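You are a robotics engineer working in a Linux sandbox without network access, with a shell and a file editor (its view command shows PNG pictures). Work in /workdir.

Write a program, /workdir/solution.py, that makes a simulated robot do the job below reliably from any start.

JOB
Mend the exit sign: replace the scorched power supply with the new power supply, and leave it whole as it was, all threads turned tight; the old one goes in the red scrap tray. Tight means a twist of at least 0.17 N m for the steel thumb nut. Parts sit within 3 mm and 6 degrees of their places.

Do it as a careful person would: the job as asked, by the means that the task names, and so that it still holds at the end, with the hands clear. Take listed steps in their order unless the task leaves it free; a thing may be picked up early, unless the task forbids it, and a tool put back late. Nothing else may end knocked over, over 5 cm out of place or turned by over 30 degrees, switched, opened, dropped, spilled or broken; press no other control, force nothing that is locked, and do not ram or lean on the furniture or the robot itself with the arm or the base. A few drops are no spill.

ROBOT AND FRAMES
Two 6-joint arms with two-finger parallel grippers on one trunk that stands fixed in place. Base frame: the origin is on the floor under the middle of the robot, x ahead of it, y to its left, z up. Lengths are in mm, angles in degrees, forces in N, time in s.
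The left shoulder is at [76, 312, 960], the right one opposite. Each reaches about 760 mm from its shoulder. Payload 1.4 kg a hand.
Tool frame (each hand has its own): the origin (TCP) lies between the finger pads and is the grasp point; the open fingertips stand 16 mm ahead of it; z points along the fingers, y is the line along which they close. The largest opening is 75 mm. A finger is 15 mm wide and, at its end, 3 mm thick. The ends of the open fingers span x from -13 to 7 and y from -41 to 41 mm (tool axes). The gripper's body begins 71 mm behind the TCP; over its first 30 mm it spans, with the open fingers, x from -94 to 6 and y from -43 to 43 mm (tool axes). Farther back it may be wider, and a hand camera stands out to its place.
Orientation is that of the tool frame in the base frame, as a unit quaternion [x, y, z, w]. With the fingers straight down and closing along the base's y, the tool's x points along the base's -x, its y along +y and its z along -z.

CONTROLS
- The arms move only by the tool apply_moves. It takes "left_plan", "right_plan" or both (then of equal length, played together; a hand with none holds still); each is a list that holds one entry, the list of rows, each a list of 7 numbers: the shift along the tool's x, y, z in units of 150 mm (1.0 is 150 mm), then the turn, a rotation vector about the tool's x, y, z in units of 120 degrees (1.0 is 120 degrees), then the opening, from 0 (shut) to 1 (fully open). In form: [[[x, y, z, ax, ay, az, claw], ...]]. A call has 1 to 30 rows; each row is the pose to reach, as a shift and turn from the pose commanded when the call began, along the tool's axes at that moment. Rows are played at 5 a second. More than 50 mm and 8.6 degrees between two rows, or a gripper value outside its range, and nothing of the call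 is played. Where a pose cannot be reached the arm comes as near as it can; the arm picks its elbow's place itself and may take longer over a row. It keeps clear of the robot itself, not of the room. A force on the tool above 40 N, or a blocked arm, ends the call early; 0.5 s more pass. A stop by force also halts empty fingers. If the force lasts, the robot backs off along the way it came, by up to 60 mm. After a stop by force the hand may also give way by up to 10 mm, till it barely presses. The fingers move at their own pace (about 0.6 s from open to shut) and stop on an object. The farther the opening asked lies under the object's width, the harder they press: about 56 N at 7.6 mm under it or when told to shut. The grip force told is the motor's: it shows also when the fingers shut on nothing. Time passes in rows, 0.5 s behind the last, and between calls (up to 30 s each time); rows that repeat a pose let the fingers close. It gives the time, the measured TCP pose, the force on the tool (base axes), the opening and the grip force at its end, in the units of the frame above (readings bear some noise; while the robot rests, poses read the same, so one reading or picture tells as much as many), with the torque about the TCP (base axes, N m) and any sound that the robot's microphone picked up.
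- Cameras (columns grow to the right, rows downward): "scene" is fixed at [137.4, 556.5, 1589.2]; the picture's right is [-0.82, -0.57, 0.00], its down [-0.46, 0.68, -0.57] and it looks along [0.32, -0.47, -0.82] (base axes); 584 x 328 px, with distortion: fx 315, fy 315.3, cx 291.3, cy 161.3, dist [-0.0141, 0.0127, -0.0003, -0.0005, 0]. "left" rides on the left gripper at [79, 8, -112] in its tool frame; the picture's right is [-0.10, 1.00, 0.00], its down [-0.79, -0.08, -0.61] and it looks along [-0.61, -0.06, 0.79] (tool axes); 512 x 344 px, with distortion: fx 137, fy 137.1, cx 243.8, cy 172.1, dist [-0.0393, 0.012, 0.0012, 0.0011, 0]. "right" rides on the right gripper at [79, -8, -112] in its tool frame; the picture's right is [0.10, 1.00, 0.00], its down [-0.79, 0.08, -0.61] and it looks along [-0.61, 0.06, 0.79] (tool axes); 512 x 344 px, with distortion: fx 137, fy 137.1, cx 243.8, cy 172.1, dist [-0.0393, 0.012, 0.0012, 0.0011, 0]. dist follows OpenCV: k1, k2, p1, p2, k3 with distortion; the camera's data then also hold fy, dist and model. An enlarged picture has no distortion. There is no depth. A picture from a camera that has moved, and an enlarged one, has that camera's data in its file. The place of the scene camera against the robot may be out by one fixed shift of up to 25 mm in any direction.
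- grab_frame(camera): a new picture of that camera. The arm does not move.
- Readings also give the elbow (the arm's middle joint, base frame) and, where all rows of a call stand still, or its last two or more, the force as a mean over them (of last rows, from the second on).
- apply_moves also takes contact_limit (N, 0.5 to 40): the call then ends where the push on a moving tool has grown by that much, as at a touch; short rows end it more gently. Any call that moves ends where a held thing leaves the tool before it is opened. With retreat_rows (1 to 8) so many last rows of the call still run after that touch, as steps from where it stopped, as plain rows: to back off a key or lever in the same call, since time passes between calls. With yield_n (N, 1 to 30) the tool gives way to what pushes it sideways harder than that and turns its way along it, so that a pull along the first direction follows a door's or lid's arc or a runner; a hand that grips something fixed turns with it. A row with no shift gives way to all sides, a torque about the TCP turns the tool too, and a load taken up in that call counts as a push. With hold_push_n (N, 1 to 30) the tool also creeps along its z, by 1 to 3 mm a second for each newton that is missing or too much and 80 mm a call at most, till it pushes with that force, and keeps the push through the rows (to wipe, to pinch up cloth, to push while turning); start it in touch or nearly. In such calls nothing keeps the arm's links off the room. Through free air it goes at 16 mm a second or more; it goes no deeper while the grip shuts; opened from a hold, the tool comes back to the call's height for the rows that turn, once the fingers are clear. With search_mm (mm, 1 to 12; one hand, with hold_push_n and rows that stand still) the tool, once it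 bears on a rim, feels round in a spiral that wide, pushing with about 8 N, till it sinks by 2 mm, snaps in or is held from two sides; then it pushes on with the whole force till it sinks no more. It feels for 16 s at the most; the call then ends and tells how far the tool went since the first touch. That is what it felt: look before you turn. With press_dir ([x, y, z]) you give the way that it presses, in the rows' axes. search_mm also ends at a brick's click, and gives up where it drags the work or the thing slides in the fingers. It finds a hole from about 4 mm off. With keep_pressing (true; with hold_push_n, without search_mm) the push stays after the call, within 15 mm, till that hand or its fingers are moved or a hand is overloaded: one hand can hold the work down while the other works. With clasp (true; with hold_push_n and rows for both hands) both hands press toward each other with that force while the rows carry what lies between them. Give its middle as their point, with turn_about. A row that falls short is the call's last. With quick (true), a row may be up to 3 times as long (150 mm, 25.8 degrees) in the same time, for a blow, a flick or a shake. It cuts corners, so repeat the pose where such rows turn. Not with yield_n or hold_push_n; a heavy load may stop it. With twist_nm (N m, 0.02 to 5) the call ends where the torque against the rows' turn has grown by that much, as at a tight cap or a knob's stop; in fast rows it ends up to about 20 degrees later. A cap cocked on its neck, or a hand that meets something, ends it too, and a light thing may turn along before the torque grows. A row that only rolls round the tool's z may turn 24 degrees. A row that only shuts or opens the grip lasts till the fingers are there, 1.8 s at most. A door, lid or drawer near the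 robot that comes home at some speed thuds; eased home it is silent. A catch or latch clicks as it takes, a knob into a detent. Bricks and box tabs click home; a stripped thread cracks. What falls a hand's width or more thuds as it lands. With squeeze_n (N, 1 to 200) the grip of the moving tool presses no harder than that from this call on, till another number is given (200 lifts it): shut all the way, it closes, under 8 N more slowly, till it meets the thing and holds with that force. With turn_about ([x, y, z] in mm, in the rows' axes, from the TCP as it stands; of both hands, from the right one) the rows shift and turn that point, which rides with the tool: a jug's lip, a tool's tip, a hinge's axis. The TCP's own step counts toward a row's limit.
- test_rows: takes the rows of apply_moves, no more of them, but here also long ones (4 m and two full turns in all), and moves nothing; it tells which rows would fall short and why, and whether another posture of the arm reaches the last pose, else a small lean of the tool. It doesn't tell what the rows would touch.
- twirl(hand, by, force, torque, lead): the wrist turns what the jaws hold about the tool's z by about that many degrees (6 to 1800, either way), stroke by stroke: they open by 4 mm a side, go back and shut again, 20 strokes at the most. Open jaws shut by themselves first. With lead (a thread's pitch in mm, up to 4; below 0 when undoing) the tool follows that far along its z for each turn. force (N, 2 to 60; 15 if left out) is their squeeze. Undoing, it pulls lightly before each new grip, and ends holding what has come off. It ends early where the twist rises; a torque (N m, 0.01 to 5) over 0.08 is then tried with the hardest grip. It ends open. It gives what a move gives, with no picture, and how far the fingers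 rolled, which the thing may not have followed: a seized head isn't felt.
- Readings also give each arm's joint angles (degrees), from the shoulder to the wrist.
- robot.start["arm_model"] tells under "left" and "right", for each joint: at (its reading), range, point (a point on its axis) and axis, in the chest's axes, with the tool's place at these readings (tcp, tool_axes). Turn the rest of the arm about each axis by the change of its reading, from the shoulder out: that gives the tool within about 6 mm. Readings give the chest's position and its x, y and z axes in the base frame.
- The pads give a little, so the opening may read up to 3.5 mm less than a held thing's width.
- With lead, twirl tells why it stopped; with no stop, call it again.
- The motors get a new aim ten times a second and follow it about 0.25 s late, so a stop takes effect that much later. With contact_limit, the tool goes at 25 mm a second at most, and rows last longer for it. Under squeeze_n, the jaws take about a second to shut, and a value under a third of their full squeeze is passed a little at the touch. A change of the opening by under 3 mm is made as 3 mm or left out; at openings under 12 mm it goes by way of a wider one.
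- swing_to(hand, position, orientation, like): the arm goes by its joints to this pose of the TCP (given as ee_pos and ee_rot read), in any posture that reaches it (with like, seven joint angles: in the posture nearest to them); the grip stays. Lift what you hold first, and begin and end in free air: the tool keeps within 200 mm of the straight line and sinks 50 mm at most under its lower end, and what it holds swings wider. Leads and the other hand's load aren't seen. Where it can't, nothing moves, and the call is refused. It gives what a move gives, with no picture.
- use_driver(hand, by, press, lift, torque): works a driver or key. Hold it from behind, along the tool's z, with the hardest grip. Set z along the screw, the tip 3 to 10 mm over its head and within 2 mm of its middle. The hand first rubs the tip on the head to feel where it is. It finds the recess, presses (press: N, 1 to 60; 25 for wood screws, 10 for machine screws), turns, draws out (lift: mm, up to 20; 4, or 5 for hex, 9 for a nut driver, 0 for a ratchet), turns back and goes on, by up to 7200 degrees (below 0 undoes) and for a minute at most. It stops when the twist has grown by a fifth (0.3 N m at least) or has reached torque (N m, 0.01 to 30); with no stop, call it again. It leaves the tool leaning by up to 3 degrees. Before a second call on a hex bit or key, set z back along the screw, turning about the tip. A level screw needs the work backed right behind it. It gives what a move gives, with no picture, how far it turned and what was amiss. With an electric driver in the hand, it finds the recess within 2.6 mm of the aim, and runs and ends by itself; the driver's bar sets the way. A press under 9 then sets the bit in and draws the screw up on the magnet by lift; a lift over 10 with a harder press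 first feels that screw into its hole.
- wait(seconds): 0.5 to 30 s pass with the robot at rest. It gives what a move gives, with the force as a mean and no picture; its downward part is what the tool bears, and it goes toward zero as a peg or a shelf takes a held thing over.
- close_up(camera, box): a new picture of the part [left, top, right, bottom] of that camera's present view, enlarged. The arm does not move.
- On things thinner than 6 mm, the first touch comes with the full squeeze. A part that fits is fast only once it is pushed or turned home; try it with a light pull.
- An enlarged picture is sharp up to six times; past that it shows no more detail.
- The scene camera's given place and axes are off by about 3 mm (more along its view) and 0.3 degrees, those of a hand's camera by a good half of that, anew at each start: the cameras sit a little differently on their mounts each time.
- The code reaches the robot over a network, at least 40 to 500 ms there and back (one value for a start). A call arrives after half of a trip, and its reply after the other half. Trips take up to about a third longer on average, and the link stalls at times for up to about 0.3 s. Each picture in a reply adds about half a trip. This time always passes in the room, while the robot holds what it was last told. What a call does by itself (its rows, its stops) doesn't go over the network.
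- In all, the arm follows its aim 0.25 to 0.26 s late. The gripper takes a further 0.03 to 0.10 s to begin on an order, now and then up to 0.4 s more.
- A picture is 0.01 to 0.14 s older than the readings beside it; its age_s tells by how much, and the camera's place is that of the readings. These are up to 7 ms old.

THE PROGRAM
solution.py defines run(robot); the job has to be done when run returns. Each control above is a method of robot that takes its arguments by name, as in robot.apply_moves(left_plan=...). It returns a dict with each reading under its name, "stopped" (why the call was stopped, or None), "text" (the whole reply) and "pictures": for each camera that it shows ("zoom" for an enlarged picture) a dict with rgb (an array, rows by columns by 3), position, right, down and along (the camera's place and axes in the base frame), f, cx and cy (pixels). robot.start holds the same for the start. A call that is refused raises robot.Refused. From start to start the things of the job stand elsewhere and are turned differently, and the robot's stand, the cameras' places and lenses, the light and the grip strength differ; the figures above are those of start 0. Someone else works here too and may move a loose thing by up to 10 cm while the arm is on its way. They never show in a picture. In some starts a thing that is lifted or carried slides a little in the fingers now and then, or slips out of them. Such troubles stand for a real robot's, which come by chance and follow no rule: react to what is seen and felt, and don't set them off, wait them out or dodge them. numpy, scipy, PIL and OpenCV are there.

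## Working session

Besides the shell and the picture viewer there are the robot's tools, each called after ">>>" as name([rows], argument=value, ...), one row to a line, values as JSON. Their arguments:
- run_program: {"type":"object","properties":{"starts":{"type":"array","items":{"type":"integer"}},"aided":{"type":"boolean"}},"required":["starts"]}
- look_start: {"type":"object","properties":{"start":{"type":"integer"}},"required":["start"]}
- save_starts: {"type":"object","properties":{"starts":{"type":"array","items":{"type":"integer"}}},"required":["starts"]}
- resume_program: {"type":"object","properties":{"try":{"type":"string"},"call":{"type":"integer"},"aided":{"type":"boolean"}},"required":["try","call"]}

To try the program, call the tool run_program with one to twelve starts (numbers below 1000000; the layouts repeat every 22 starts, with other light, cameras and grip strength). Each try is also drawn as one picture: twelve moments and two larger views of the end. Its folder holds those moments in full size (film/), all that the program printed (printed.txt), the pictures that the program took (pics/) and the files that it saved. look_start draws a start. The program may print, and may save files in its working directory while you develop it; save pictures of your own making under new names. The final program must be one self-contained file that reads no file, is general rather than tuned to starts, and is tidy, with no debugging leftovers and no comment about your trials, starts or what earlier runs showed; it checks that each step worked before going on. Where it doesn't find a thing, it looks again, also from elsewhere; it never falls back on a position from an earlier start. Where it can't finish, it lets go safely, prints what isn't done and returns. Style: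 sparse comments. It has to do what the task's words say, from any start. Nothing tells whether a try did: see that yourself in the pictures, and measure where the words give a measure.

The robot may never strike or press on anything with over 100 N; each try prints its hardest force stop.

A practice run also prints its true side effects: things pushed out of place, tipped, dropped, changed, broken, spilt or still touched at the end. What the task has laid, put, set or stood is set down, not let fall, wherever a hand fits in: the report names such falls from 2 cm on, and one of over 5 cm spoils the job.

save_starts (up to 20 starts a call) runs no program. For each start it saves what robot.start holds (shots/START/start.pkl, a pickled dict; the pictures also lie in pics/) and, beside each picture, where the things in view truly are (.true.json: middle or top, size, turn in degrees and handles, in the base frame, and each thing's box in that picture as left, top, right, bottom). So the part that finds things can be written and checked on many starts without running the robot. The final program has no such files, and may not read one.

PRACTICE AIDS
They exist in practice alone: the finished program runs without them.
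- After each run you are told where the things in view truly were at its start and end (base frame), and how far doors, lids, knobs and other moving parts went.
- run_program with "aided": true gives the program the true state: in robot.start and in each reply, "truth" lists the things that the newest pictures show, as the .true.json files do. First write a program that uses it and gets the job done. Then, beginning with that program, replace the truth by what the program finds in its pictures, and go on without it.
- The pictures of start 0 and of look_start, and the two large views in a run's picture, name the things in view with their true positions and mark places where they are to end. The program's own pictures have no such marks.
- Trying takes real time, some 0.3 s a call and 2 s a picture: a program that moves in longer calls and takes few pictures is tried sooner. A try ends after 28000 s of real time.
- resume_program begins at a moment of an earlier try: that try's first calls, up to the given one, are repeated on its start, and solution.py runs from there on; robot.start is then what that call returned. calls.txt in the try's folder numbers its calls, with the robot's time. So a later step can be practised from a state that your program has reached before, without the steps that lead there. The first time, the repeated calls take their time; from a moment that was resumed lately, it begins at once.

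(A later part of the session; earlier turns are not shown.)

```bash
cd /workdir && cat src/e_bench.py src/f_plan.py
```

```text
# ---------------------------------------------------------------- the bench and what lies on it

CELL = 3.0
FLOOR = np.stack(np.meshgrid(np.arange(-540, 541, CELL), np.arange(-330, 241, CELL), 0.0, indexing="ij"), -1)[:, :, 0]
FLOOR_POINTS = FLOOR[20:-20:20, 20::20].reshape(-1, 3)
BOARD_POINTS = Body(BOARD[:1]).cloud(20)
WALL = [box(-5000, 5000, -5000, 5000, 900, 910, WHITE, traced=False)]
Guess = collections.namedtuple("Guess", "merit share lie T")
Guess = collections.namedtuple("Guess", "merit share lie T id", defaults=[0])  #DEV


def cells(points):
    index = np.round((points[..., :2] - FLOOR[0, 0, :2]) / CELL).astype(int)
    return tuple(np.clip(index[..., k], 0, FLOOR.shape[k] - 1) for k in (0, 1))


def relief(bodies, below=np.inf):
    """A height map of the bodies, or of their solids that reach below a height."""
    heights = np.zeros(FLOOR.shape[:2], np.float32)
    solids = [apply(body.T, solid.corners) for body in bodies for solid in body.solids]
    for corners in sorted(solids, key=lambda corners: corners[:, 2].max()):
        if corners[:, 2].min() < below:
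            outline = cv2.convexHull(np.column_stack(cells(corners)[::-1]).astype(np.int32))
            cv2.fillConvexPoly(heights, outline, float(corners[:, 2].max()))
    return heights


def widen(heights, by):
    size = 2 * int(round(by / CELL)) + 1
    return cv2.dilate(heights, cv2.getStructuringElement(cv2.MORPH_ELLIPSE, (size, size)))


def closed(mask):
    return cv2.morphologyEx(np.uint8(mask), cv2.MORPH_CLOSE, np.ones((3, 3)))


def depth_into(mask):
    return CELL * cv2.distanceTransform(mask.astype(np.uint8), cv2.DIST_L2, 5)


def guess_heights(mask):
    """Unknown things count as the taller the wider they are, and broad ones behind the sign as rising to the back."""
    depth = depth_into(mask)
    broad = mask & (widen(depth, 24) > 12) & (FLOOR[..., 1] > 66) & (np.abs(FLOOR[..., 0]) < 345)
    behind = CELL * np.cumsum(np.maximum.accumulate(broad, axis=1), axis=1, dtype=np.float32)
    return np.clip(np.maximum(np.minimum(5 * (depth - CELL), 60 + 2 * depth), 3 * widen(behind, 9)), 0, 310)


def blobs(mask, least=6):
    """The pixels of each connected patch, the largest first."""
    _, labels, stats, _ = cv2.connectedComponentsWithStats(mask.astype(np.uint8))
    return [np.argwhere(labels == k)[:, ::-1] for k in 1 + np.argsort(-stats[1:, 4])[:30] if stats[k, 4] >= least]


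def rectangle(points):
    """Middle, sides (the longer first) and yaw of the smallest level rectangle round the points."""
    middle, sides, yaw = cv2.minAreaRect(points[:, :2].astype(np.float32))
    return np.r_[middle, points[0, 2]], np.sort(sides)[::-1], yaw + 90 * (sides[0] < sides[1])


class Bench:
    """Keeps track of the sign, the loose parts and the free room, by the hands' cameras."""

    def __init__(self, robot):
        self.arms = [Arm(robot, "left"), Arm(robot, "right")]
        ends = {"left": shift(-STUD_X, 0, DECK), "right": shift(STUD_X, 0, DECK) @ turn(z=180)}
        self.nuts = [Part(f"{side} thumb nut", NUT, end @ shift(z=CLAMP_HEIGHT), STEEL, 11.0, (0,), STUD_TOP, 0.4)
                     for side, end in ends.items()]
        self.clamps = [Part(f"{side} end clamp", CLAMP, end, BLACK, 30.0, (0, 6), STUD_TOP, 1.0)
                       for side, end in ends.items()]
        self.hood = Part("hood", HOOD, shift(z=DECK), GREEN, 24.0, (10, 30, 50), RIB_TOP, 2.0)
        self.old = Part("scorched supply", SCORCHED, shift(z=POCKET), BROWN, 16.5, (0, 10, 20), DECK)
        self.new = Part("new supply", SUPPLY, shift(z=POCKET), BLUE, 16.5, (0, 10, 20), DECK, 1.5)
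        self.tray = Part("scrap tray", TRAY, np.eye(4), RED)
        self.parts = [self.hood, *self.clamps, *self.nuts, self.old, self.tray, self.new]
        self.tray.found = self.new.found = False
        self.bare, self.taken = np.zeros((2,) + FLOOR.shape[:2], bool)
        self.clutter = np.zeros(FLOOR.shape[:2], np.float32)

    def resting(self, but=()):
        return [part for part in self.parts if part.found and not part.arm and part not in but]

    def held(self, arm):
        return [part for part in self.parts if part.arm is arm]

    def hands(self):
        return [body for arm in self.arms for body in (arm.gripper(), *self.held(arm))]

    def around(self, part):
        bench = BENCH[:1] if part and (part.T[1, 3] > 50 or not part.found) else BENCH
        return [Body(bench), Body(BOARD)] + [body for body in self.resting() + self.hands() if body is not part]

    def heights(self, but=()):
        return np.maximum(relief([Body(BOARD)] + self.resting(but)), self.clutter)

    def other(self, arm):
        return self.arms[arm is self.arms[0]]

    def calibrate(self, arm):
        """Finds how the camera sits on the hand from the outline of the open fingers."""
        picture = arm.picture(apply(arm.tool, [(0, 0, -5)]))
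        fit = Fit([picture], [arm.gripper()], arm.tool, (2, 2, 2, 0.15, 0.15, 0.15), 5, [Body(WALL, picture.T)])
        if fit.share > 0.5:
            arm.mount = inv(fit.D @ arm.tool) @ picture.T
        snap(fit, "fingers")  #DEV

    def find_sign(self, arm):
        """Looks for the green hood, and from the sign's edges finds where the arm stands."""
        arm.set_base(np.eye(4))
        wide = arm.picture()
        eye = wide.T[:3, 3]
        tint = wide.features - np.median(wide.features, (0, 1))
        green = closed((tint[..., 1] < -0.4) & (tint[..., 2] < 0.25))
        sign = [Body(BOARD), self.hood, *self.clamps, *self.nuts]
        for pixels in blobs(green, 25)[:4]:
            middle, sides, yaw = rectangle(wide.on_level(pixels, eye[2] - 250))
            way = (middle - eye) * 235 / sides[0]
            yaw = -90 + wrap(yaw + 90, 180)
            if not 120 < -way[2] < 600:
                continue
            guesses = [pose(eye + scale * way) @ turn(z=yaw) @ shift(z=-50)
                       for scale in (1, 0.94, 1.06, 0.88, 1.12, 1.2)]
            picture = arm.picture(apply(guesses[0], BOARD_POINTS * 1.15 + (0, 0, 40)))
            for guess in guesses:
                fit = Fit([picture], [body.moved(guess) for body in sign], guess, (30, 30, 30, 3, 3, 10), 30,
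                          [arm.gripper()], [Body(BENCH, guess)])
                snap(fit, "find")  #DEV
                if fit.share > 0.7 and fit.count > 80:
                    seen = inv(fit.D @ guess) @ arm.tool
                    arm.set_base(level(pose(seen[:3, 3], seen[:3, :3] @ arm.tool[:3, :3].T)) @ pose(-arm.tool[:3, 3]))
                    arm.learn(seen, np.diag([4, 4, 4, 0.1, 0.1, 0.1]))
                    return self.look(arm).sure
        return False

    def look(self, arm, *points):
        """A picture of the sign and the points. It is sure if the sign in it has told where the hand truly is."""
        arm.correction = np.eye(4)
        picture = arm.picture(np.vstack([BOARD_POINTS, *points]))
        own = [arm.gripper(), *self.held(arm)]
        marks = [Body(BOARD)] + [part for part in (self.hood, self.old) if part.is_home()]
        rest = [Body(BENCH)] + self.resting(marks) + [self.other(arm).gripper(), *self.held(self.other(arm))]
        spread = arm.spread()
        within = 2 * norm(spread[:3]) + norm(spread[3:]) * norm(arm.tool[:3, 3]) / 40
        fit = best_fit([picture], marks, pose(arm.tool[:3, 3]), [(spread * k, within * k) for k in (1, 3)], own, rest)
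        picture.sure = fit.share > 0.62 and fit.count > 25
        snap(fit, "look", arm.name, spread, gap(arm.tool, inv(fit.D) @ arm.tool))  #DEV
        if picture.sure:
            seen = inv(fit.D) @ arm.tool
            arm.learn(seen, fit.covariance)
            arm.correction = inv(arm.tool) @ seen
            picture.T = seen @ arm.mount
        return picture

    def measure(self, part, pictures, *ranges):
        """Corrects a part's pose by its edges; False where the pictures don't show it there."""
        fit = best_fit(pictures, [part], part.arm.tool @ shift(z=10) if part.arm else part.T, ranges, self.around(part))
        snap(fit, part.name, gap(part.T, fit.D @ part.T))  #DEV
        if fit.share < (0.38 if part.shape is NUT and not part.arm else 0.52) or fit.count < 10:
            return False
        part.T = fit.D @ part.T
        return True

    def tint(self, picture):
        """The picture's colours, with its brightness and colour cast taken out."""
        spots = FLOOR[30:-30:3, 52:-66:3].reshape(-1, 3)
        spots = spots[picture.shows(spots) & unhidden(spots, picture, self.around(None)[1:])]
        if not len(spots):
            raise Trouble("the bench is not in view")
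        return picture.features + LOOK[TABLE] - np.median(sample(picture.features, picture.project(spots)), 0)

    def patches(self, part, picture):
        """Unexplained patches of a part's colour: how unlike the part each is, and its pose on what lies under it."""
        size, eye = np.sort(np.ptp(part.points[:, :2], axis=0))[::-1], picture.T[:3, 3]
        rays = picture.rays(np.indices(picture.size).T)
        depth, surface = (a.reshape(rays.shape[:2]) for a in cast(self.around(part), eye, rays.reshape(-1, 3)))
        tint = self.tint(picture)
        own, known = (norm((tint - LOOK[material]) / SPREAD[material]) for material in (part.material, surface // 2))
        alike = norm((LOOK - LOOK[part.material]) / (SPREAD + SPREAD[part.material])) < 0.9
        match = (own < np.minimum(known, 2.8)) & (cv2.dilate(np.uint8(alike[surface // 2]), np.ones((3, 3))) == 0)
        for pixels in blobs(cv2.morphologyEx(closed(match), cv2.MORPH_OPEN, np.ones((2, 2)))):
            under = max(np.median((eye[2] + depth * rays[..., 2])[pixels[:, 1], pixels[:, 0]]), 0)
            middle, sides, yaw = rectangle(picture.on_level(pixels, under + part.height * 0.6))
            if abs(middle[0]) < 560 and under < STUD_TOP:
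                odd = norm(np.log(sides / (size + part.height / 2))) + norm(middle - [part.T[:3, 3], eye]).sum() / 800
                yield odd + self.clutter[cells(middle)] / 200, shift(*middle[:2], under) @ turn(z=yaw)

    def identify(self, part, place, arms):
        """The best guess of how and where a part lies near a place."""
        around, frame = self.around(part), apply(place, part.points * 1.6)
        pictures, guesses = [arms[0].picture(frame)], []
        ground = -widen(-relief([Body(BOARD), *self.resting()]), 3)

        def landed(lie, T):
            """The pose at which the part, moved along the line of sight, comes down on something."""
            sight = pictures[0].T[:3, 3] - T[:3, 3]
            steps = np.arange(20, -20, -0.5)[:, None] * sight / sight[2]
            touches = headroom(Body(laid(part.shape, lie), T).corners() + steps[:, None], ground) < 0.3
            return T if norm(T[:2, 3] - part.home[:2, 3]) < 5 or not touches[-1] else pose(steps[touches.argmax()]) @ T

        def consider(lie, T, spread=(15, 15, 2.5, 0.3, 0.3, 20)):
            body = Body(laid(part.shape, lie), T)
            fits = [Fit([picture], [body], T, spread, spread[0] + 4, around) for picture in pictures]
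            share, count, sought = np.transpose([(fit.share, fit.count, fit.sought) for fit in fits])
            T = landed(lie, fits[0].D @ T)
            under = relief([Body(body.solids, T)]) > 0
            propped = np.any((ground > 0)[under] | ~self.bare[under])
            doubt = 0.03 * (lie != UPRIGHT) + (0.08 if propped else 0.4) * (tilt_of(T) > 1.5)
            merit = np.average(share, weights=sought) + 0.15 * np.log1p(count.sum()) - doubt
            guesses.append(Guess(merit, share[0] * (count[0] > 12), lie, T))
            guesses[-1] = guesses[-1]._replace(id=fits[0].id)  #DEV

        def best(count):
            kinds = {}
            for guess in sorted(guesses, key=lambda guess: -guess.merit):
                kinds.setdefault((guess.lie, round(yaw_of(guess.T) / 20)), guess)
            return list(kinds.values())[:count]

        for lie in [UPRIGHT] + LIES.get(part.material, []):
            ends = Body(laid(part.shape, lie)).corners()[:, 0]
            for yaw in range(0, 30 if part.shape is NUT and lie[1] % 180 == 0 else 360, 30):
                consider(lie, place @ turn(z=yaw) @ shift(-(ends.min() + ends.max()) / 2))
            if lie == UPRIGHT and best(1)[0].share > 0.87:
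                return best(1)[0]
        # The place may be that of one end only, and the part may lean on something.
        for guess, by in itertools.product(best(4), (-0.4, -0.2, 0.2, 0.4)):
            consider(guess.lie, guess.T @ shift(by * part.length))
        for guess, yaw in itertools.product(best(4), (90, 180, 270)):
            consider(guess.lie, guess.T @ turn(z=yaw))
        for guess, tilt in itertools.product(best(4), ((0, 0), (20, 0), (-20, 0), (0, 20), (0, -20))):
            leaning = guess.T @ shift(z=part.height / 2 + 4) @ turn(*tilt) @ shift(z=-part.height / 2)
            consider(guess.lie, leaning, (8, 8, 4, 10, 10, 15))
        pictures += [arm.picture(frame) for arm in arms[1:]]
        finalists, guesses = best(8), []
        for guess in finalists:
            consider(guess.lie, guess.T, (2.5, 2.5, 2.5, 0.1, 0.1, 2))
        dbg("rivals", [(round(float(g.merit), 2), g.lie, round(yaw_of(g.T))) for g in best(3)])  #DEV
        return best(1)[0]

    def find(self, part, views):
        """Looks for a part from close up: at the likeliest patches, and where it was last. True if it is found."""
        patches = [(odd, arm, place) for arm, wide in views for odd, place in self.patches(part, wide)]
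        leads = [patch[1:] for patch in sorted(patches, key=lambda patch: patch[0])[:6]]
        leads[2:2] = [(arm, part.home if part.over_home(part.T) else level(part.T)) for arm, _ in views]
        for arm, place in leads:
            guess = self.identify(part, place, [arm] + [other for other, _ in views if other is not arm])
            dbg("find", part.name, [(round(float(guess.share), 2), guess.lie, guess.id, as_vector(guess.T).round())], tru(part))  #DEV
            if guess.share > 0.66:
                part.lay(guess.lie)
                part.T, part.found = guess.T, True
                self.read_label(part, arm.picture(apply(part.T, part.points)))
                break
        return part.found

    def read_label(self, part, picture):
        """Turns a part's frame so that the print on its top reads along x; True if it had to."""
        if part.tipped or part.material not in DARK_MARKS:
            return False
        marks = np.array([apply(part.T @ turn(z=yaw), DARK_MARKS[part.material]) for yaw in (0, 180)])
        steep = unit(picture.T[:3, 3] - marks)[..., 2] > 0.3
        seen = (steep & picture.shows(marks) & unhidden(marks, picture, self.around(part))).all(0)
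        dark, light = (np.log(sample(picture.rgb, picture.project(marks))[..., 0] + 6) * seen).mean(1)
        dbg("label", dark, light)  #DEV
        if dark > light + 0.02:
            part.T = part.T @ turn(z=180)
        return dark > light + 0.02

    def chart(self, pictures):
        """Updates the map of the bench: where it is bare, and where other things stand."""
        bare, taken = np.zeros((2,) + FLOOR.shape[:2], bool)
        for picture in pictures:
            in_view = picture.shows(FLOOR) & unhidden(FLOOR, picture, self.around(None)[1:])
            plain = norm((sample(self.tint(picture), picture.project(FLOOR)) - LOOK[TABLE]) / SPREAD[TABLE]) < 2.6
            bare |= in_view & plain
            taken |= (depth_into(in_view) > 10) & ~plain
        self.taken = (self.taken | taken) & ~bare
        self.bare = cv2.medianBlur(np.uint8((self.bare | bare) & ~self.taken), 3) > 0
        behind_front = np.cumsum(depth_into(self.bare) > 15, axis=1) > 0
        known = widen(relief(self.resting()), 6) > 0
        self.clutter = guess_heights(self.taken & ~self.bare & ~known & behind_front)
        # Walls may stand where the bench ends, at the right and at the back.
        walls = np.percentile(FLOOR[self.bare][:, :2], 99.5, axis=0)
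        self.clutter[(FLOOR[..., :2] > walls - 6).any(-1)] = 1000
        for arm in self.arms:
            arm.walls = walls


# ---------------------------------------------------------------- planning

PITCHES = (5, 12, 20, 25, 30, 35, 40)
RIGHTING_PITCHES = (-30, -26, 5, 20, 30, 38, 42)
LEANS = (0, -7, 7, -14, 14, -21, 21, -28, 28)
REGRASP_COST = 8.0
STROKE_STEP = 7
BACK_OFF = shift(z=-70)


def headroom(points, heights):
    return (points[..., 2] - heights[cells(points)]).min(-1)


class Planner(Bench):
    """Chooses hands, grips, places on the bench and ways between them."""

    def __init__(self, robot):
        super().__init__(robot)
        self.reserved, self.failed_holds = [], []

    def spots(self, part):
        """Free places on the bench for a part, and what speaks against each."""
        kept = [body for owner, body in self.reserved if owner is not part]
        bare = self.bare | (widen(relief([part], below=5), 9) > 0)
        room = depth_into(bare & (np.maximum(self.heights([part]), relief(kept, below=55)) == 0))
        middles = FLOOR[::4, ::4][room[::4, ::4] > part.width / 2 + 6]
        top, places, costs = part.points[part.points[:, 2] > part.height - 2], [], []
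        for yaw in range(0, 360, 30 if part.round else 15):
            clear = room[cells(middles[:, None] + apply(turn(z=yaw), top))].min(1)
            places += [pose(middle) @ turn(z=yaw) for middle in middles[clear > 7]]
            costs += list((np.maximum(26 - clear, 0) ** 2 / 60 + norm(middles - part.home[:3, 3]) / 60)[clear > 7])
        return np.reshape(places, (-1, 4, 4)), np.array(costs)

    def spots_in_tray(self, part):
        walls = widen(relief([self.tray]), 9)
        places = [level(self.tray.T) @ shift(x, y, TRAY_FLOOR) @ turn(z=yaw)
                  for x in (-24, -12, 0, 12, 24) for y in (-40, -20, 0, 20, 40) for yaw in range(0, 360, 15)]
        places = np.array([T for T in places if headroom(apply(T, part.points), walls) > -3])
        return places, norm(places[:, :2, 3] - self.tray.T[:2, 3]) / 15

    def spots_to_right(self, part):
        """Poses just over the bench in which a tipped part is turned back so far that it settles on its next face."""
        places, costs = self.spots(part)
        back = turn(*-np.clip(part.lie[:2], (-60, -68), (60, 68))) @ shift(z=-part.height / 2)
        return places @ shift(z=(10 if part.lie[0] else 3) - apply(back, part.points)[:, 2].min()) @ back, 2 * costs

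    def crowding(self, part, but=()):
        """A function that tells how near an arm's hand at a pose, open for the part, comes to other things."""
        heights = self.heights([part, *but])
        near, far = widen(heights, (part.opening - part.width) / 8), (widen(heights, 9), widen(self.clutter, 18))
        points = gripper_points(part.opening)
        margin = np.r_[np.clip(-points[:, 2] / 5, 0, 10), np.full(len(WRIST_MOTOR), 10)][:, None] * (0, 0, 1)

        def cost(arm, tool):
            at = arm.hull(tool, points)
            if headroom(at - margin / 3, near) < 0:
                return np.inf
            return sum(3.0 * (headroom(at - margin, widened) < 0) for widened in far)
        return cost

    def plan(self, part, goals, but=()):
        """The cheapest way to one of the goals, as legs (arm, grasp, place), with a rest on the bench if need be."""
        for slack in (22, 8):
            part.opening = min(round(part.width) + slack, 75)
            cost, legs = self.cheapest(part, *goals, np.zeros((0, 4, 4)), np.zeros(0), but)
            if cost > REGRASP_COST + 2:
                cost, legs = self.cheapest(part, *goals, *self.spots(part), but)
            if legs:
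                dbg("plan", part.name, cost, slack, [(a.name, g[:3, 3].round(), round(180 - tilt_of(g)), p[:2, 3].round(), round(yaw_of(p)), round(bearing(-(p @ g)[:, 1]))) for a, g, p in legs])  #DEV
                return legs
        self.reserved = []
        raise Trouble(f"there is no way to move the {part.name}")

    def cheapest(self, part, goals, goal_costs, spots, spot_costs, but):
        def effort(arm, tools):
            to_sign = -tools[:, :2, 3] / np.maximum(norm(tools[:, :2, 3]), 100)[:, None]
            strain = arm.strain(tools) + arm.strain(shift(z=max(part.rim - part.home[2, 3], 30) + 12) @ tools)
            averted = norm(to_sign) + (to_sign * unit(tools[:, :2, 0])).sum(1)
            return strain / 2 + 2 * averted + np.maximum(arm.overreach(tools) - 80, 0) / 40

        places, crowding = np.concatenate([[part.T], goals, spots]), self.crowding(part, but)
        holds, table = [], []
        yaws, pitches = range(0, 360, 30) if part.round else (-90, 90), RIGHTING_PITCHES if part.tipped else PITCHES
        for arm, yaw, pitch, (k, along) in itertools.product(self.arms, yaws, pitches, enumerate(part.grip_places)):
            # A part may be picked with the hand leaning sideways, but is not seated from such a grip.
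            grasps = np.array([turn(z=yaw) @ hand((0, -along, part.grip_height), 0, pitch, lean) for lean in LEANS])
            picks = effort(arm, part.T @ grasps) + np.abs(LEANS) * (3 if part.is_home() else 1.5)
            picks += [crowding(arm, tool) if np.isfinite(pick) else 0 for pick, tool in zip(picks, part.T @ grasps)]
            for lean in {0, picks.argmin()}:
                grasp = grasps[lean]
                from_failed = np.array([norm(gap(failed, grasp)) for one, failed in self.failed_holds if one is arm])
                awkward = (pitch - 20) ** 2 / 150 + k / 2 + abs(LEANS[lean]) + 5 * np.exp(-from_failed / 40).sum()
                holds.append((arm, grasp))
                table.append(effort(arm, places @ grasp) + awkward)
                if lean and any(part.over_home(goal) for goal in goals[:1]):
                    table[-1][1:1 + len(goals)] = np.inf
        table, checked = np.array(table), set()
        if part.arm:
            holds.append((part.arm, inv(part.place)))
            table = np.vstack([table, effort(part.arm, places @ inv(part.place))])
            table[:-1, 0], table[-1, 0] = np.inf, 0
            checked.add((len(holds) - 1, 0))
        while True:
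            leave, arrive = table[:, 0], table[:, 1:1 + len(goals)] + goal_costs
            finish = arrive.min(1, initial=np.inf)
            first, second = (table[:, 1 + len(goals):] + end[:, None] for end in (leave, finish))
            direct, relay = leave + finish, first.min(0) + second.min(0) + spot_costs + REGRASP_COST
            cost, last, legs = relay.min(initial=direct.min()), direct.argmin(), []
            if np.isinf(cost):
                return cost, legs
            if cost < direct.min():
                spot = relay.argmin()
                last, legs = second[:, spot].argmin(), [(first[:, spot].argmin(), 1 + len(goals) + spot)]
            legs.append((last, 1 + arrive[last].argmin()))
            unchecked = {(legs[0][0], 0), (last, legs[0][1]), *legs} - checked
            if not unchecked:
                return cost, [(*holds[hold], places[place]) for hold, place in legs]
            for hold, place in unchecked:
                table[hold, place] += crowding(holds[hold][0], places[place] @ holds[hold][1])
            checked |= unchecked

    def reserve(self, part, legs):
        """Keeps the room free that these legs will need."""
        start = part.T
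        for _, grasp, place in legs:
            hands = [Body(gripper_solids(part.opening), T @ grasp) for T in (start, place)]
            self.reserved += [(part, body) for body in (Body(part.solids, place), *hands)]
            start = place

    def meeting(self, part):
        """A pose in the air for a tipped part that one hand holds, and a grasp on its top for the other hand."""
        def effort(arm, tools):
            return arm.strain(tools) + arm.strain(tools @ BACK_OFF) + np.maximum(arm.overreach(tools), 0) / 20

        giver, taker, held = part.arm, self.other(part.arm), inv(part.place)
        crowding, heights = self.crowding(part), widen(self.heights(), 24)
        middles = np.array([shift(x, y, z) for x in range(-300, 101, 80) for y in (-120, -60) for z in (140, 210)])
        turns = np.array([turn(z=yaw) @ turn(y=slope) @ turn(roll) for yaw in range(0, 360, 18)
                          for slope in range(-72, 73, 18) for roll in range(-126, 127, 18)])
        places = (middles[:, None] @ turns).reshape(-1, 4, 4)
        places = places[np.isfinite(giver.strain(places @ held))]
        pads = -20 * np.sign(held[0, 3]), 0, part.upright_grip[0]
        grasps = [lying(part.shape, part.lie) @ hand(pads, yaw, pitch) for yaw in (-90, 90) for pitch in (5, 20, 28)]
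        costs = effort(giver, places @ held) + [effort(taker, places @ grasp) for grasp in grasps]
        costs += (places[:, 2, 3] - places[:, 1, 3]) / 60
        for hold, k in zip(*np.unravel_index(costs.argsort(None)[:np.isfinite(costs).sum()], costs.shape)):
            hands = (giver, places[k] @ held), (taker, places[k] @ grasps[hold])
            crowded = any(crowding(arm, T) for arm, tool in hands for T in (tool, tool @ BACK_OFF))
            if not crowded and headroom(apply(places[k], part.points), heights) > 20:
                dbg("meeting", costs[hold, k], places[k][:3, 3], places[k][:3, 0], [arm.posture(tool).round() for arm, tool in hands])  #DEV
                return places[k], grasps[hold]
        raise Trouble(f"there is no way to right the {part.name}")

    def stroke(self, nut):
        """The arm, the pitch and the yaws of the hand that give the longest easy stroke on a nut."""
        crowding, yaws = self.crowding(nut), np.arange(-140, 141, STROKE_STEP)
        point, best = apply(nut.home, (0, 0, nut.grip_height)), (np.inf,)
        for arm, pitch in itertools.product(self.arms, PITCHES):
            tools = np.array([hand(point, yaw, pitch) for yaw in yaws])
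            costs = np.maximum(arm.strain(tools), arm.strain(shift(z=20) @ tools))
            costs += [crowding(arm, tool) for tool in tools]
            costs += (pitch - 20) ** 2 / 300 + np.abs(yaws - 45 * np.sign(point[0])) / 100 - 8
            for a, b in itertools.combinations(range(len(yaws) + 1), 2):
                if 5 < b - a <= 22 and costs[a:b].sum() < best[0]:
                    best = costs[a:b].sum(), arm, pitch, yaws[a:b]
        if np.isinf(best[0]):
            raise Trouble("no hand can turn the thumb nut")
        dbg("stroke", best[0], best[1].name, best[2], best[3][[0, -1]])  #DEV
        return best[1:]

    def route(self, arm, goal):
        """Joint angles up, across and down to a pose: as low as clears everything, round by the front if need be."""
        ends, wide = [arm.forward(arm.q)[0], goal], widen(self.heights(), 12)
        maps = np.maximum(wide, widen(self.clutter, 24)), wide, np.maximum(np.minimum(wide, STUD_TOP + 3), self.clutter)
        loads = [apply(part.place, part.points) for part in self.held(arm)]
        points = np.vstack([gripper_points(round(max(arm.width, arm.opening))), *loads])
        _, front, low = np.minimum(*ends)[:3, 3]
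        # Each way: its cost, how far back and how high it runs, how far it rises over its ends, how close it passes.
        ways = [(rise + cost + 70 * close ** 2, front + aside, low + rise, lift, close)
                for rise in range(0, 300, 8) for close in range(3) for cost, aside, lift in (
                    (0, np.inf, 300), (60, 0, 300), (80, -50, 300), (100, -100, 300), (110, -50, 24), (120, -100, 24))]
        for _, y, z, lift, close in sorted(ways):
            over = [shift(z=np.clip(z - T[2, 3], 0, lift)) @ T for T in ends]
            stops = [over[0], *[shift(0, y - T[1, 3], max(z - T[2, 3], 0)) @ T for T in ends if T[1, 3] > y], over[1]]
            if any(headroom(arm.hull(T, points), maps[close]) <= 9 for T in stops):
                continue
            with contextlib.suppress(Trouble):
                across = [arm.q if z <= ends[0][2, 3] else arm.solve(stops[0])]
                for A, B in zip(stops, stops[1:]):
                    count = 2 * int(norm(gap(A, B) * (1, 1, 1, 3, 3, 3)) / 22) + 3
                    across += list(np.linspace(across[-1], arm.solve(B), count)[1:])
                if all(headroom(arm.hull(arm.forward(q)[0], points), maps[close]) > 9 for q in across):
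                    dbg("route", y, z, lift, close)  #DEV
                    return arm.trace(arm.q, over[:1], 12) + across[::2] + arm.trace(across[-1], [goal], 12)
        raise Trouble(f"the {arm.name} hand's way is blocked")
```

>>> run_program(starts=[113,114,115,116,117,118,119,120,121,122])

```text
start 113: the program ran to its end; ended at 1279 s after 386 calls; force stops 0; side effects: none; picture: runs/048_start113/film.png
truly, at the start (base frame, mm): green sign hood middle [484.0, 106.0, 792.0], turned -83.0 degrees; black end clamp middle [470.0, 234.0, 794.0], turned -83.0 degrees; black end clamp middle [499.0, -21.0, 794.0], turned 97.0 degrees; new power supply middle [465.0, 407.0, 760.0], turned 77.0 degrees; steel thumb nut middle [469.0, 240.0, 822.0], turned -83.0 degrees; steel thumb nut middle [500.0, -27.0, 822.0], turned -83.0 degrees; scrap tray top [601.0, -185.0, 752.0], turned -77.0 degrees; blue plug lead middle [315.0, 522.0, 751.0]; blue barrel plug middle [405.0, 499.0, 755.0], turned -83.0 degrees; red plug lead middle [301.0, 637.0, 751.0]; blue barrel plug middle [397.0, 565.0, 755.0], turned -83.0 degrees; red barrel plug middle [391.0, 614.0, 755.0], turned -83.0 degrees; red barrel plug middle [384.0, 679.0, 755.0], turned -83.0 degrees; red scrap tray middle [601.0, -185.0, 763.0], turned -77.0 degrees
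truly, at the end (base frame, mm): green sign hood middle [485.0, 107.0, 792.0], turned -83.0 degrees; black end clamp middle [469.0, 234.0, 794.0], turned -83.0 degrees; black end clamp middle [499.0, -21.0, 794.0], turned 98.0 degrees; new power supply middle [484.0, 106.0, 781.0], turned -83.0 degrees; steel thumb nut middle [469.0, 240.0, 822.0], turned 176.0 degrees; steel thumb nut middle [500.0, -27.0, 822.0], turned -54.0 degrees; scorched power supply middle [598.0, -186.0, 764.0], turned -137.0 degrees; scrap tray top [601.0, -185.0, 752.0], turned -77.0 degrees; exit sign leaflet middle [632.0, 209.0, 897.0], turned -84.0 degrees; blue barrel plug middle [405.0, 499.0, 755.0], turned -83.0 degrees; blue plug lead middle [315.0, 522.0, 751.0]; red scrap tray middle [601.0, -185.0, 763.0], turned -77.0 degrees; blue barrel plug middle [397.0, 565.0, 755.0], turned -83.0 degrees
done

start 114: the program ran to its end; ended at 1195 s after 408 calls; force stops 0; side effects: none; picture: runs/048_start114/film.png
truly, at the start (base frame, mm): green sign hood middle [509.0, -24.0, 782.0], turned -93.0 degrees; black end clamp middle [515.0, 104.0, 784.0], turned -93.0 degrees; black end clamp middle [503.0, -152.0, 784.0], turned 87.0 degrees; new power supply middle [407.0, 283.0, 750.0], turned 23.0 degrees; steel thumb nut middle [515.0, 110.0, 812.0], turned -93.0 degrees; steel thumb nut middle [502.0, -158.0, 812.0], turned -93.0 degrees; scrap tray top [451.0, -343.0, 742.0], turned -62.0 degrees; blue plug lead middle [410.0, 414.0, 741.0]; red plug lead middle [415.0, 529.0, 741.0]; blue barrel plug middle [498.0, 442.0, 745.0], turned -93.0 degrees; blue barrel plug middle [495.0, 376.0, 745.0], turned -93.0 degrees; red barrel plug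 middle [500.0, 491.0, 745.0], turned -93.0 degrees; red barrel plug middle [504.0, 557.0, 745.0], turned -93.0 degrees; red scrap tray middle [451.0, -343.0, 753.0], turned -62.0 degrees; exit sign leaflet middle [629.0, -138.0, 887.0], turned -91.0 degrees
truly, at the end (base frame, mm): green sign hood middle [508.0, -25.0, 782.0], turned -93.0 degrees; black end clamp middle [514.0, 104.0, 784.0], turned -92.0 degrees; black end clamp middle [502.0, -152.0, 784.0], turned 87.0 degrees; new power supply middle [509.0, -24.0, 771.0], turned -93.0 degrees; steel thumb nut middle [515.0, 110.0, 812.0], turned -179.0 degrees; steel thumb nut middle [502.0, -158.0, 812.0], turned -112.0 degrees; scorched power supply middle [448.0, -344.0, 754.0], turned -107.0 degrees; scrap tray top [451.0, -343.0, 742.0], turned -62.0 degrees; red scrap tray middle [451.0, -343.0, 753.0], turned -62.0 degrees; blue plug lead middle [410.0, 414.0, 741.0]; blue barrel plug middle [495.0, 376.0, 745.0], turned -93.0 degrees; exit sign leaflet middle [629.0, -138.0, 887.0], turned -91.0 degrees; blue barrel plug middle [498.0, 442.0, 745.0], turned -93.0 degrees; red plug lead middle [415.0, 529.0, 741.0]; red barrel plug middle [500.0, 491.0, 745.0], turned -93.0 degrees
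done

start 115: the program ran to its end; ended at 1367 s after 420 calls; force stops 0; side effects: none; picture: runs/048_start115/film.png
truly, at the start (base frame, mm): green sign hood middle [508.0, -51.0, 792.0], turned -92.0 degrees; black end clamp middle [512.0, 77.0, 795.0], turned -92.0 degrees; black end clamp middle [504.0, -179.0, 795.0], turned 88.0 degrees; new power supply middle [570.0, 222.0, 760.0], turned 94.0 degrees; steel thumb nut middle [512.0, 83.0, 823.0], turned -92.0 degrees; steel thumb nut middle [504.0, -185.0, 823.0], turned -92.0 degrees; scrap tray top [406.0, -345.0, 752.0], turned -120.0 degrees; blue plug lead middle [401.0, 385.0, 751.0]; red scrap tray middle [406.0, -345.0, 763.0], turned -120.0 degrees; red plug lead middle [404.0, 500.0, 751.0]; blue barrel plug middle [489.0, 415.0, 755.0], turned -92.0 degrees; red barrel plug middle [490.0, 464.0, 755.0], turned -92.0 degrees; blue barrel plug middle [487.0, 349.0, 755.0], turned -92.0 degrees; red barrel plug middle [492.0, 530.0, 755.0], turned -92.0 degrees; exit sign leaflet middle [632.0, -57.0, 897.0], turned -91.0 degrees
truly, at the end (base frame, mm): green sign hood middle [508.0, -51.0, 792.0], turned -92.0 degrees; black end clamp middle [511.0, 78.0, 795.0], turned -91.0 degrees; black end clamp middle [503.0, -179.0, 795.0], turned 89.0 degrees; new power supply middle [508.0, -51.0, 781.0], turned -92.0 degrees; steel thumb nut middle [512.0, 83.0, 823.0], turned -105.0 degrees; steel thumb nut middle [504.0, -185.0, 823.0], turned -120.0 degrees; scorched power supply middle [404.0, -346.0, 764.0], turned -105.0 degrees; scrap tray top [407.0, -345.0, 752.0], turned -120.0 degrees; red scrap tray middle [407.0, -345.0, 763.0], turned -120.0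 degrees; blue plug lead middle [401.0, 385.0, 751.0]; blue barrel plug middle [487.0, 349.0, 755.0], turned -92.0 degrees; blue barrel plug middle [489.0, 415.0, 755.0], turned -92.0 degrees; red plug lead middle [404.0, 500.0, 751.0]; exit sign leaflet middle [632.0, -57.0, 897.0], turned -91.0 degrees; red barrel plug middle [490.0, 464.0, 755.0], turned -92.0 degrees; red barrel plug middle [492.0, 530.0, 755.0], turned -92.0 degrees
done

start 116: the program ran to its end; ended at 1220 s after 387 calls; force stops 0; side effects: none; picture: runs/048_start116/film.png
truly, at the start (base frame, mm): green sign hood middle [528.0, 33.0, 778.0], turned -95.0 degrees; black end clamp middle [539.0, 160.0, 780.0], turned -95.0 degrees; black end clamp middle [516.0, -95.0, 780.0], turned 85.0 degrees; new power supply middle [444.0, 377.0, 746.0], turned -14.0 degrees; steel thumb nut middle [539.0, 166.0, 808.0], turned -95.0 degrees; steel thumb nut middle [516.0, -101.0, 808.0], turned -95.0 degrees; scrap tray top [492.0, -290.0, 738.0], turned -64.0 degrees; blue plug lead middle [446.0, 474.0, 737.0]; red plug lead middle [456.0, 589.0, 737.0]; red scrap tray middle [492.0, -290.0, 749.0], turned -64.0 degrees; blue barrel plug middle [530.0, 434.0, 741.0], turned -95.0 degrees; blue barrel plug middle [535.0, 499.0, 741.0], turned -95.0 degrees; red barrel plug middle [540.0, 548.0, 741.0], turned -95.0 degrees; red barrel plug middle [545.0, 614.0, 741.0], turned -95.0 degrees; exit sign leaflet middle [672.0, 31.0, 883.0], turned -92.0 degrees
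truly, at the end (base frame, mm): green sign hood middle [528.0, 33.0, 778.0], turned -95.0 degrees; black end clamp middle [539.0, 160.0, 780.0], turned -94.0 degrees; black end clamp middle [516.0, -95.0, 780.0], turned 85.0 degrees; new power supply middle [528.0, 33.0, 767.0], turned -96.0 degrees; steel thumb nut middle [539.0, 166.0, 808.0], turned 139.0 degrees; steel thumb nut middle [516.0, -101.0, 808.0], turned -113.0 degrees; scorched power supply middle [488.0, -290.0, 750.0], turned -139.0 degrees; scrap tray top [492.0, -290.0, 738.0], turned -64.0 degrees; red scrap tray middle [492.0, -290.0, 749.0], turned -64.0 degrees; blue plug lead middle [446.0, 474.0, 737.0]; blue barrel plug middle [530.0, 434.0, 741.0], turned -95.0 degrees; blue barrel plug middle [535.0, 499.0, 741.0], turned -95.0 degrees
done

start 117: the program ran to its end; ended at 1281 s after 407 calls; force stops 0; side effects: none; picture: runs/048_start117/film.png
truly, at the start (base frame, mm): green sign hood middle [506.0, 103.0, 788.0], turned -84.0 degrees; black end clamp middle [494.0, 231.0, 790.0], turned -84.0 degrees; black end clamp middle [518.0, -24.0, 790.0], turned 96.0 degrees; new power supply middle [348.0, 182.0, 756.0], turned -141.0 degrees; steel thumb nut middle [493.0, 237.0, 818.0], turned -84.0 degrees; steel thumb nut middle [519.0, -30.0, 818.0], turned -84.0 degrees; scrap tray top [591.0, -170.0, 748.0], turned -81.0 degrees; exit sign leaflet middle [646.0, 220.0, 893.0], turned -86.0 degrees; blue barrel plug middle [434.0, 498.0, 751.0], turned -84.0 degrees; blue plug lead middle [345.0, 522.0, 747.0]; blue barrel plug middle [428.0, 563.0, 751.0], turned -84.0 degrees; red scrap tray middle [591.0, -170.0, 759.0], turned -81.0 degrees
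truly, at the end (base frame, mm): green sign hood middle [506.0, 104.0, 788.0], turned -85.0 degrees; black end clamp middle [493.0, 231.0, 790.0], turned -84.0 degrees; black end clamp middle [517.0, -25.0, 790.0], turned 96.0 degrees; new power supply middle [506.0, 103.0, 777.0], turned -85.0 degrees; steel thumb nut middle [493.0, 237.0, 818.0], turned 115.0 degrees; steel thumb nut middle [519.0, -30.0, 818.0], turned -116.0 degrees; scorched power supply middle [589.0, -171.0, 760.0], turned 69.0 degrees; scrap tray top [591.0, -170.0, 748.0], turned -81.0 degrees; exit sign leaflet middle [646.0, 220.0, 893.0], turned -86.0 degrees; blue barrel plug middle [434.0, 498.0, 751.0], turned -84.0 degrees; blue plug lead middle [345.0, 522.0, 747.0]; red scrap tray middle [591.0, -170.0, 759.0], turned -81.0 degrees; blue barrel plug middle [428.0, 563.0, 751.0], turned -84.0 degrees
done

start 118: the program ran to its end; ended at 1207 s after 389 calls; force stops 0; side effects: none; picture: runs/048_start118/film.png
truly, at the start (base frame, mm): green sign hood middle [490.0, 25.0, 787.0], turned -88.0 degrees; black end clamp middle [486.0, 152.0, 789.0], turned -88.0 degrees; black end clamp middle [495.0, -103.0, 789.0], turned 92.0 degrees; new power supply middle [473.0, 255.0, 755.0], turned 179.0 degrees; steel thumb nut middle [485.0, 158.0, 817.0], turned -88.0 degrees; steel thumb nut middle [495.0, -109.0, 817.0], turned -88.0 degrees; scrap tray top [456.0, -286.0, 747.0], turned -110.0 degrees; blue plug lead middle [354.0, 452.0, 746.0]; red plug lead middle [351.0, 568.0, 746.0]; red scrap tray middle [456.0, -286.0, 758.0], turned -110.0 degrees; blue barrel plug middle [442.0, 423.0, 750.0], turned -88.0 degrees; blue barrel plug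 middle [440.0, 489.0, 750.0], turned -88.0 degrees; red barrel plug middle [438.0, 537.0, 750.0], turned -88.0 degrees; red barrel plug middle [436.0, 603.0, 750.0], turned -88.0 degrees; exit sign leaflet middle [640.0, 65.0, 892.0], turned -91.0 degrees
truly, at the end (base frame, mm): green sign hood middle [490.0, 25.0, 787.0], turned -88.0 degrees; black end clamp middle [485.0, 153.0, 789.0], turned -88.0 degrees; black end clamp middle [494.0, -104.0, 789.0], turned 92.0 degrees; new power supply middle [490.0, 25.0, 776.0], turned -87.0 degrees; steel thumb nut middle [485.0, 158.0, 817.0], turned 158.0 degrees; steel thumb nut middle [495.0, -109.0, 817.0], turned -97.0 degrees; scorched power supply middle [454.0, -286.0, 759.0], turned -110.0 degrees; scrap tray top [456.0, -286.0, 747.0], turned -110.0 degrees; red scrap tray middle [456.0, -286.0, 758.0], turned -110.0 degrees; blue barrel plug middle [442.0, 423.0, 750.0], turned -88.0 degrees; blue plug lead middle [354.0, 452.0, 746.0]; blue barrel plug middle [440.0, 489.0, 750.0], turned -88.0 degrees; exit sign leaflet middle [640.0, 65.0, 892.0], turned -91.0 degrees; red barrel plug middle [438.0, 537.0, 750.0], turned -88.0 degrees; red plug lead middle [351.0, 568.0, 746.0]
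done

start 119: the program ran to its end; ended at 1155 s after 381 calls; force stops 0; side effects: none; picture: runs/048_start119/film.png
truly, at the start (base frame, mm): green sign hood middle [479.0, -38.0, 779.0], turned -91.0 degrees; black end clamp middle [480.0, 90.0, 781.0], turned -91.0 degrees; black end clamp middle [478.0, -166.0, 781.0], turned 89.0 degrees; new power supply middle [557.0, 268.0, 747.0], turned -59.0 degrees; steel thumb nut middle [481.0, 96.0, 809.0], turned -91.0 degrees; steel thumb nut middle [478.0, -172.0, 809.0], turned -91.0 degrees; scrap tray top [425.0, -353.0, 739.0], turned -77.0 degrees; blue plug lead middle [364.0, 396.0, 738.0]; red plug lead middle [365.0, 511.0, 738.0]; blue barrel plug middle [451.0, 428.0, 742.0], turned -91.0 degrees; red scrap tray middle [425.0, -353.0, 750.0], turned -77.0 degrees; red barrel plug middle [451.0, 477.0, 742.0], turned -91.0 degrees; blue barrel plug middle [450.0, 362.0, 742.0], turned -91.0 degrees; red barrel plug middle [452.0, 543.0, 742.0], turned -91.0 degrees; exit sign leaflet middle [610.0, -141.0, 884.0], turned -87.0 degrees
truly, at the end (base frame, mm): green sign hood middle [479.0, -38.0, 779.0], turned -91.0 degrees; black end clamp middle [480.0, 91.0, 781.0], turned -90.0 degrees; black end clamp middle [477.0, -166.0, 781.0], turned 89.0 degrees; steel thumb nut middle [481.0, 96.0, 809.0], turned -102.0 degrees; steel thumb nut middle [478.0, -172.0, 809.0], turned -100.0 degrees; scorched power supply middle [424.0, -356.0, 751.0], turned -107.0 degrees; scrap tray top [425.0, -353.0, 739.0], turned -77.0 degrees; red scrap tray middle [425.0, -353.0, 750.0], turned -77.0 degrees; blue plug lead middle [364.0, 396.0, 738.0]; blue barrel plug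 middle [450.0, 362.0, 742.0], turned -91.0 degrees; exit sign leaflet middle [613.0, -145.0, 884.0], turned -87.0 degrees; blue barrel plug middle [451.0, 428.0, 742.0], turned -91.0 degrees; red barrel plug middle [451.0, 477.0, 742.0], turned -91.0 degrees; red plug lead middle [365.0, 511.0, 738.0]; red barrel plug middle [452.0, 543.0, 742.0], turned -91.0 degrees
done

start 120: the program ran to its end; ended at 1190 s after 381 calls; force stops 0; side effects: none; picture: runs/048_start120/film.png
truly, at the start (base frame, mm): green sign hood middle [483.0, 133.0, 780.0], turned -83.0 degrees; black end clamp middle [468.0, 260.0, 782.0], turned -83.0 degrees; black end clamp middle [498.0, 6.0, 782.0], turned 97.0 degrees; new power supply middle [383.0, 400.0, 748.0], turned -77.0 degrees; steel thumb nut middle [467.0, 266.0, 810.0], turned -83.0 degrees; steel thumb nut middle [499.0, 0.0, 810.0], turned -83.0 degrees; scrap tray top [473.0, -147.0, 740.0], turned -111.0 degrees; blue plug lead middle [313.0, 548.0, 739.0]; blue barrel plug middle [403.0, 526.0, 743.0], turned -83.0 degrees; red plug lead middle [299.0, 663.0, 739.0]; blue barrel plug middle [395.0, 591.0, 743.0], turned -83.0 degrees; red barrel plug middle [389.0, 640.0, 743.0], turned -83.0 degrees; red scrap tray middle [473.0, -147.0, 751.0], turned -111.0 degrees; red barrel plug middle [381.0, 706.0, 743.0], turned -83.0 degrees; exit sign leaflet middle [616.0, 147.0, 885.0], turned -81.0 degrees
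truly, at the end (base frame, mm): green sign hood middle [483.0, 133.0, 780.0], turned -83.0 degrees; black end clamp middle [467.0, 260.0, 782.0], turned -83.0 degrees; black end clamp middle [497.0, 5.0, 782.0], turned 97.0 degrees; new power supply middle [483.0, 133.0, 769.0], turned -83.0 degrees; steel thumb nut middle [467.0, 266.0, 810.0], turned -154.0 degrees; steel thumb nut middle [499.0, 0.0, 810.0], turned -106.0 degrees; scorched power supply middle [459.0, -141.0, 752.0], turned -51.0 degrees; scrap tray top [473.0, -147.0, 740.0], turned -111.0 degrees; red scrap tray middle [473.0, -147.0, 751.0], turned -111.0 degrees; exit sign leaflet middle [616.0, 147.0, 885.0], turned -81.0 degrees; blue barrel plug middle [403.0, 526.0, 743.0], turned -83.0 degrees; blue plug lead middle [313.0, 548.0, 739.0]
done

start 121: the program ran to its end; ended at 1163 s after 390 calls; force stops 0; side effects: none; picture: runs/048_start121/film.png
truly, at the start (base frame, mm): green sign hood middle [480.0, 7.0, 789.0], turned -85.0 degrees; black end clamp middle [469.0, 135.0, 791.0], turned -85.0 degrees; black end clamp middle [490.0, -120.0, 791.0], turned 95.0 degrees; new power supply middle [352.0, 215.0, 757.0], turned -36.0 degrees; steel thumb nut middle [469.0, 141.0, 819.0], turned -85.0 degrees; steel thumb nut middle [491.0, -126.0, 819.0], turned -85.0 degrees; scrap tray top [461.0, -309.0, 749.0], turned -107.0 degrees; blue plug lead middle [324.0, 428.0, 748.0]; red plug lead middle [315.0, 543.0, 748.0]; blue barrel plug middle [408.0, 468.0, 752.0], turned -85.0 degrees; blue barrel plug middle [414.0, 403.0, 752.0], turned -85.0 degrees; red barrel plug middle [404.0, 517.0, 752.0], turned -85.0 degrees; red barrel plug middle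 [399.0, 583.0, 752.0], turned -85.0 degrees; red scrap tray middle [461.0, -309.0, 760.0], turned -107.0 degrees; exit sign leaflet middle [610.0, -77.0, 894.0], turned -85.0 degrees
truly, at the end (base frame, mm): green sign hood middle [480.0, 7.0, 789.0], turned -85.0 degrees; black end clamp middle [468.0, 135.0, 791.0], turned -85.0 degrees; black end clamp middle [489.0, -121.0, 791.0], turned 94.0 degrees; new power supply middle [480.0, 7.0, 778.0], turned -85.0 degrees; steel thumb nut middle [469.0, 141.0, 819.0], turned -111.0 degrees; steel thumb nut middle [491.0, -126.0, 819.0], turned -111.0 degrees; scorched power supply middle [459.0, -311.0, 761.0], turned -92.0 degrees; scrap tray top [461.0, -309.0, 749.0], turned -107.0 degrees; red scrap tray middle [461.0, -309.0, 760.0], turned -107.0 degrees; blue plug lead middle [324.0, 428.0, 748.0]; blue barrel plug middle [414.0, 403.0, 752.0], turned -85.0 degrees; exit sign leaflet middle [610.0, -77.0, 894.0], turned -85.0 degrees; blue barrel plug middle [408.0, 468.0, 752.0], turned -85.0 degrees; red barrel plug middle [404.0, 517.0, 752.0], turned -85.0 degrees; red plug lead middle [315.0, 543.0, 748.0]; red barrel plug middle [399.0, 583.0, 752.0], turned -85.0 degrees
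done

start 122: the program ran to its end; ended at 1183 s after 372 calls; force stops 0; side effects: none; picture: runs/048_start122/film.png
truly, at the start (base frame, mm): green sign hood middle [469.0, 80.0, 791.0], turned -86.0 degrees; black end clamp middle [459.0, 207.0, 794.0], turned -86.0 degrees; black end clamp middle [478.0, -48.0, 794.0], turned 94.0 degrees; new power supply middle [377.0, 120.0, 759.0], turned -75.0 degrees; steel thumb nut middle [458.0, 213.0, 822.0], turned -86.0 degrees; steel thumb nut middle [479.0, -54.0, 822.0], turned -86.0 degrees; scrap tray top [462.0, -233.0, 751.0], turned -110.0 degrees; blue plug lead middle [316.0, 502.0, 750.0]; blue barrel plug middle [405.0, 476.0, 754.0], turned -86.0 degrees; blue barrel plug middle [400.0, 541.0, 754.0], turned -86.0 degrees; red plug lead middle [307.0, 617.0, 750.0]; red barrel plug middle [396.0, 590.0, 754.0], turned -86.0 degrees; red scrap tray middle [462.0, -233.0, 762.0], turned -110.0 degrees; red barrel plug middle [391.0, 656.0, 754.0], turned -86.0 degrees; exit sign leaflet middle [614.0, 84.0, 896.0], turned -84.0 degrees
truly, at the end (base frame, mm): green sign hood middle [469.0, 80.0, 791.0], turned -86.0 degrees; black end clamp middle [458.0, 208.0, 794.0], turned -85.0 degrees; black end clamp middle [478.0, -49.0, 794.0], turned 95.0 degrees; new power supply middle [469.0, 80.0, 780.0], turned -85.0 degrees; steel thumb nut middle [479.0, -54.0, 822.0], turned -115.0 degrees; scorched power supply middle [459.0, -234.0, 763.0], turned -125.0 degrees; scrap tray top [462.0, -233.0, 751.0], turned -110.0 degrees; red scrap tray middle [462.0, -233.0, 762.0], turned -110.0 degrees; exit sign leaflet middle [614.0, 84.0, 896.0], turned -84.0 degrees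; blue barrel plug middle [405.0, 476.0, 754.0], turned -86.0 degrees; blue plug lead middle [316.0, 502.0, 750.0]; blue barrel plug middle [400.0, 541.0, 754.0], turned -86.0 degrees; red barrel plug middle [396.0, 590.0, 754.0], turned -86.0 degrees
done
```

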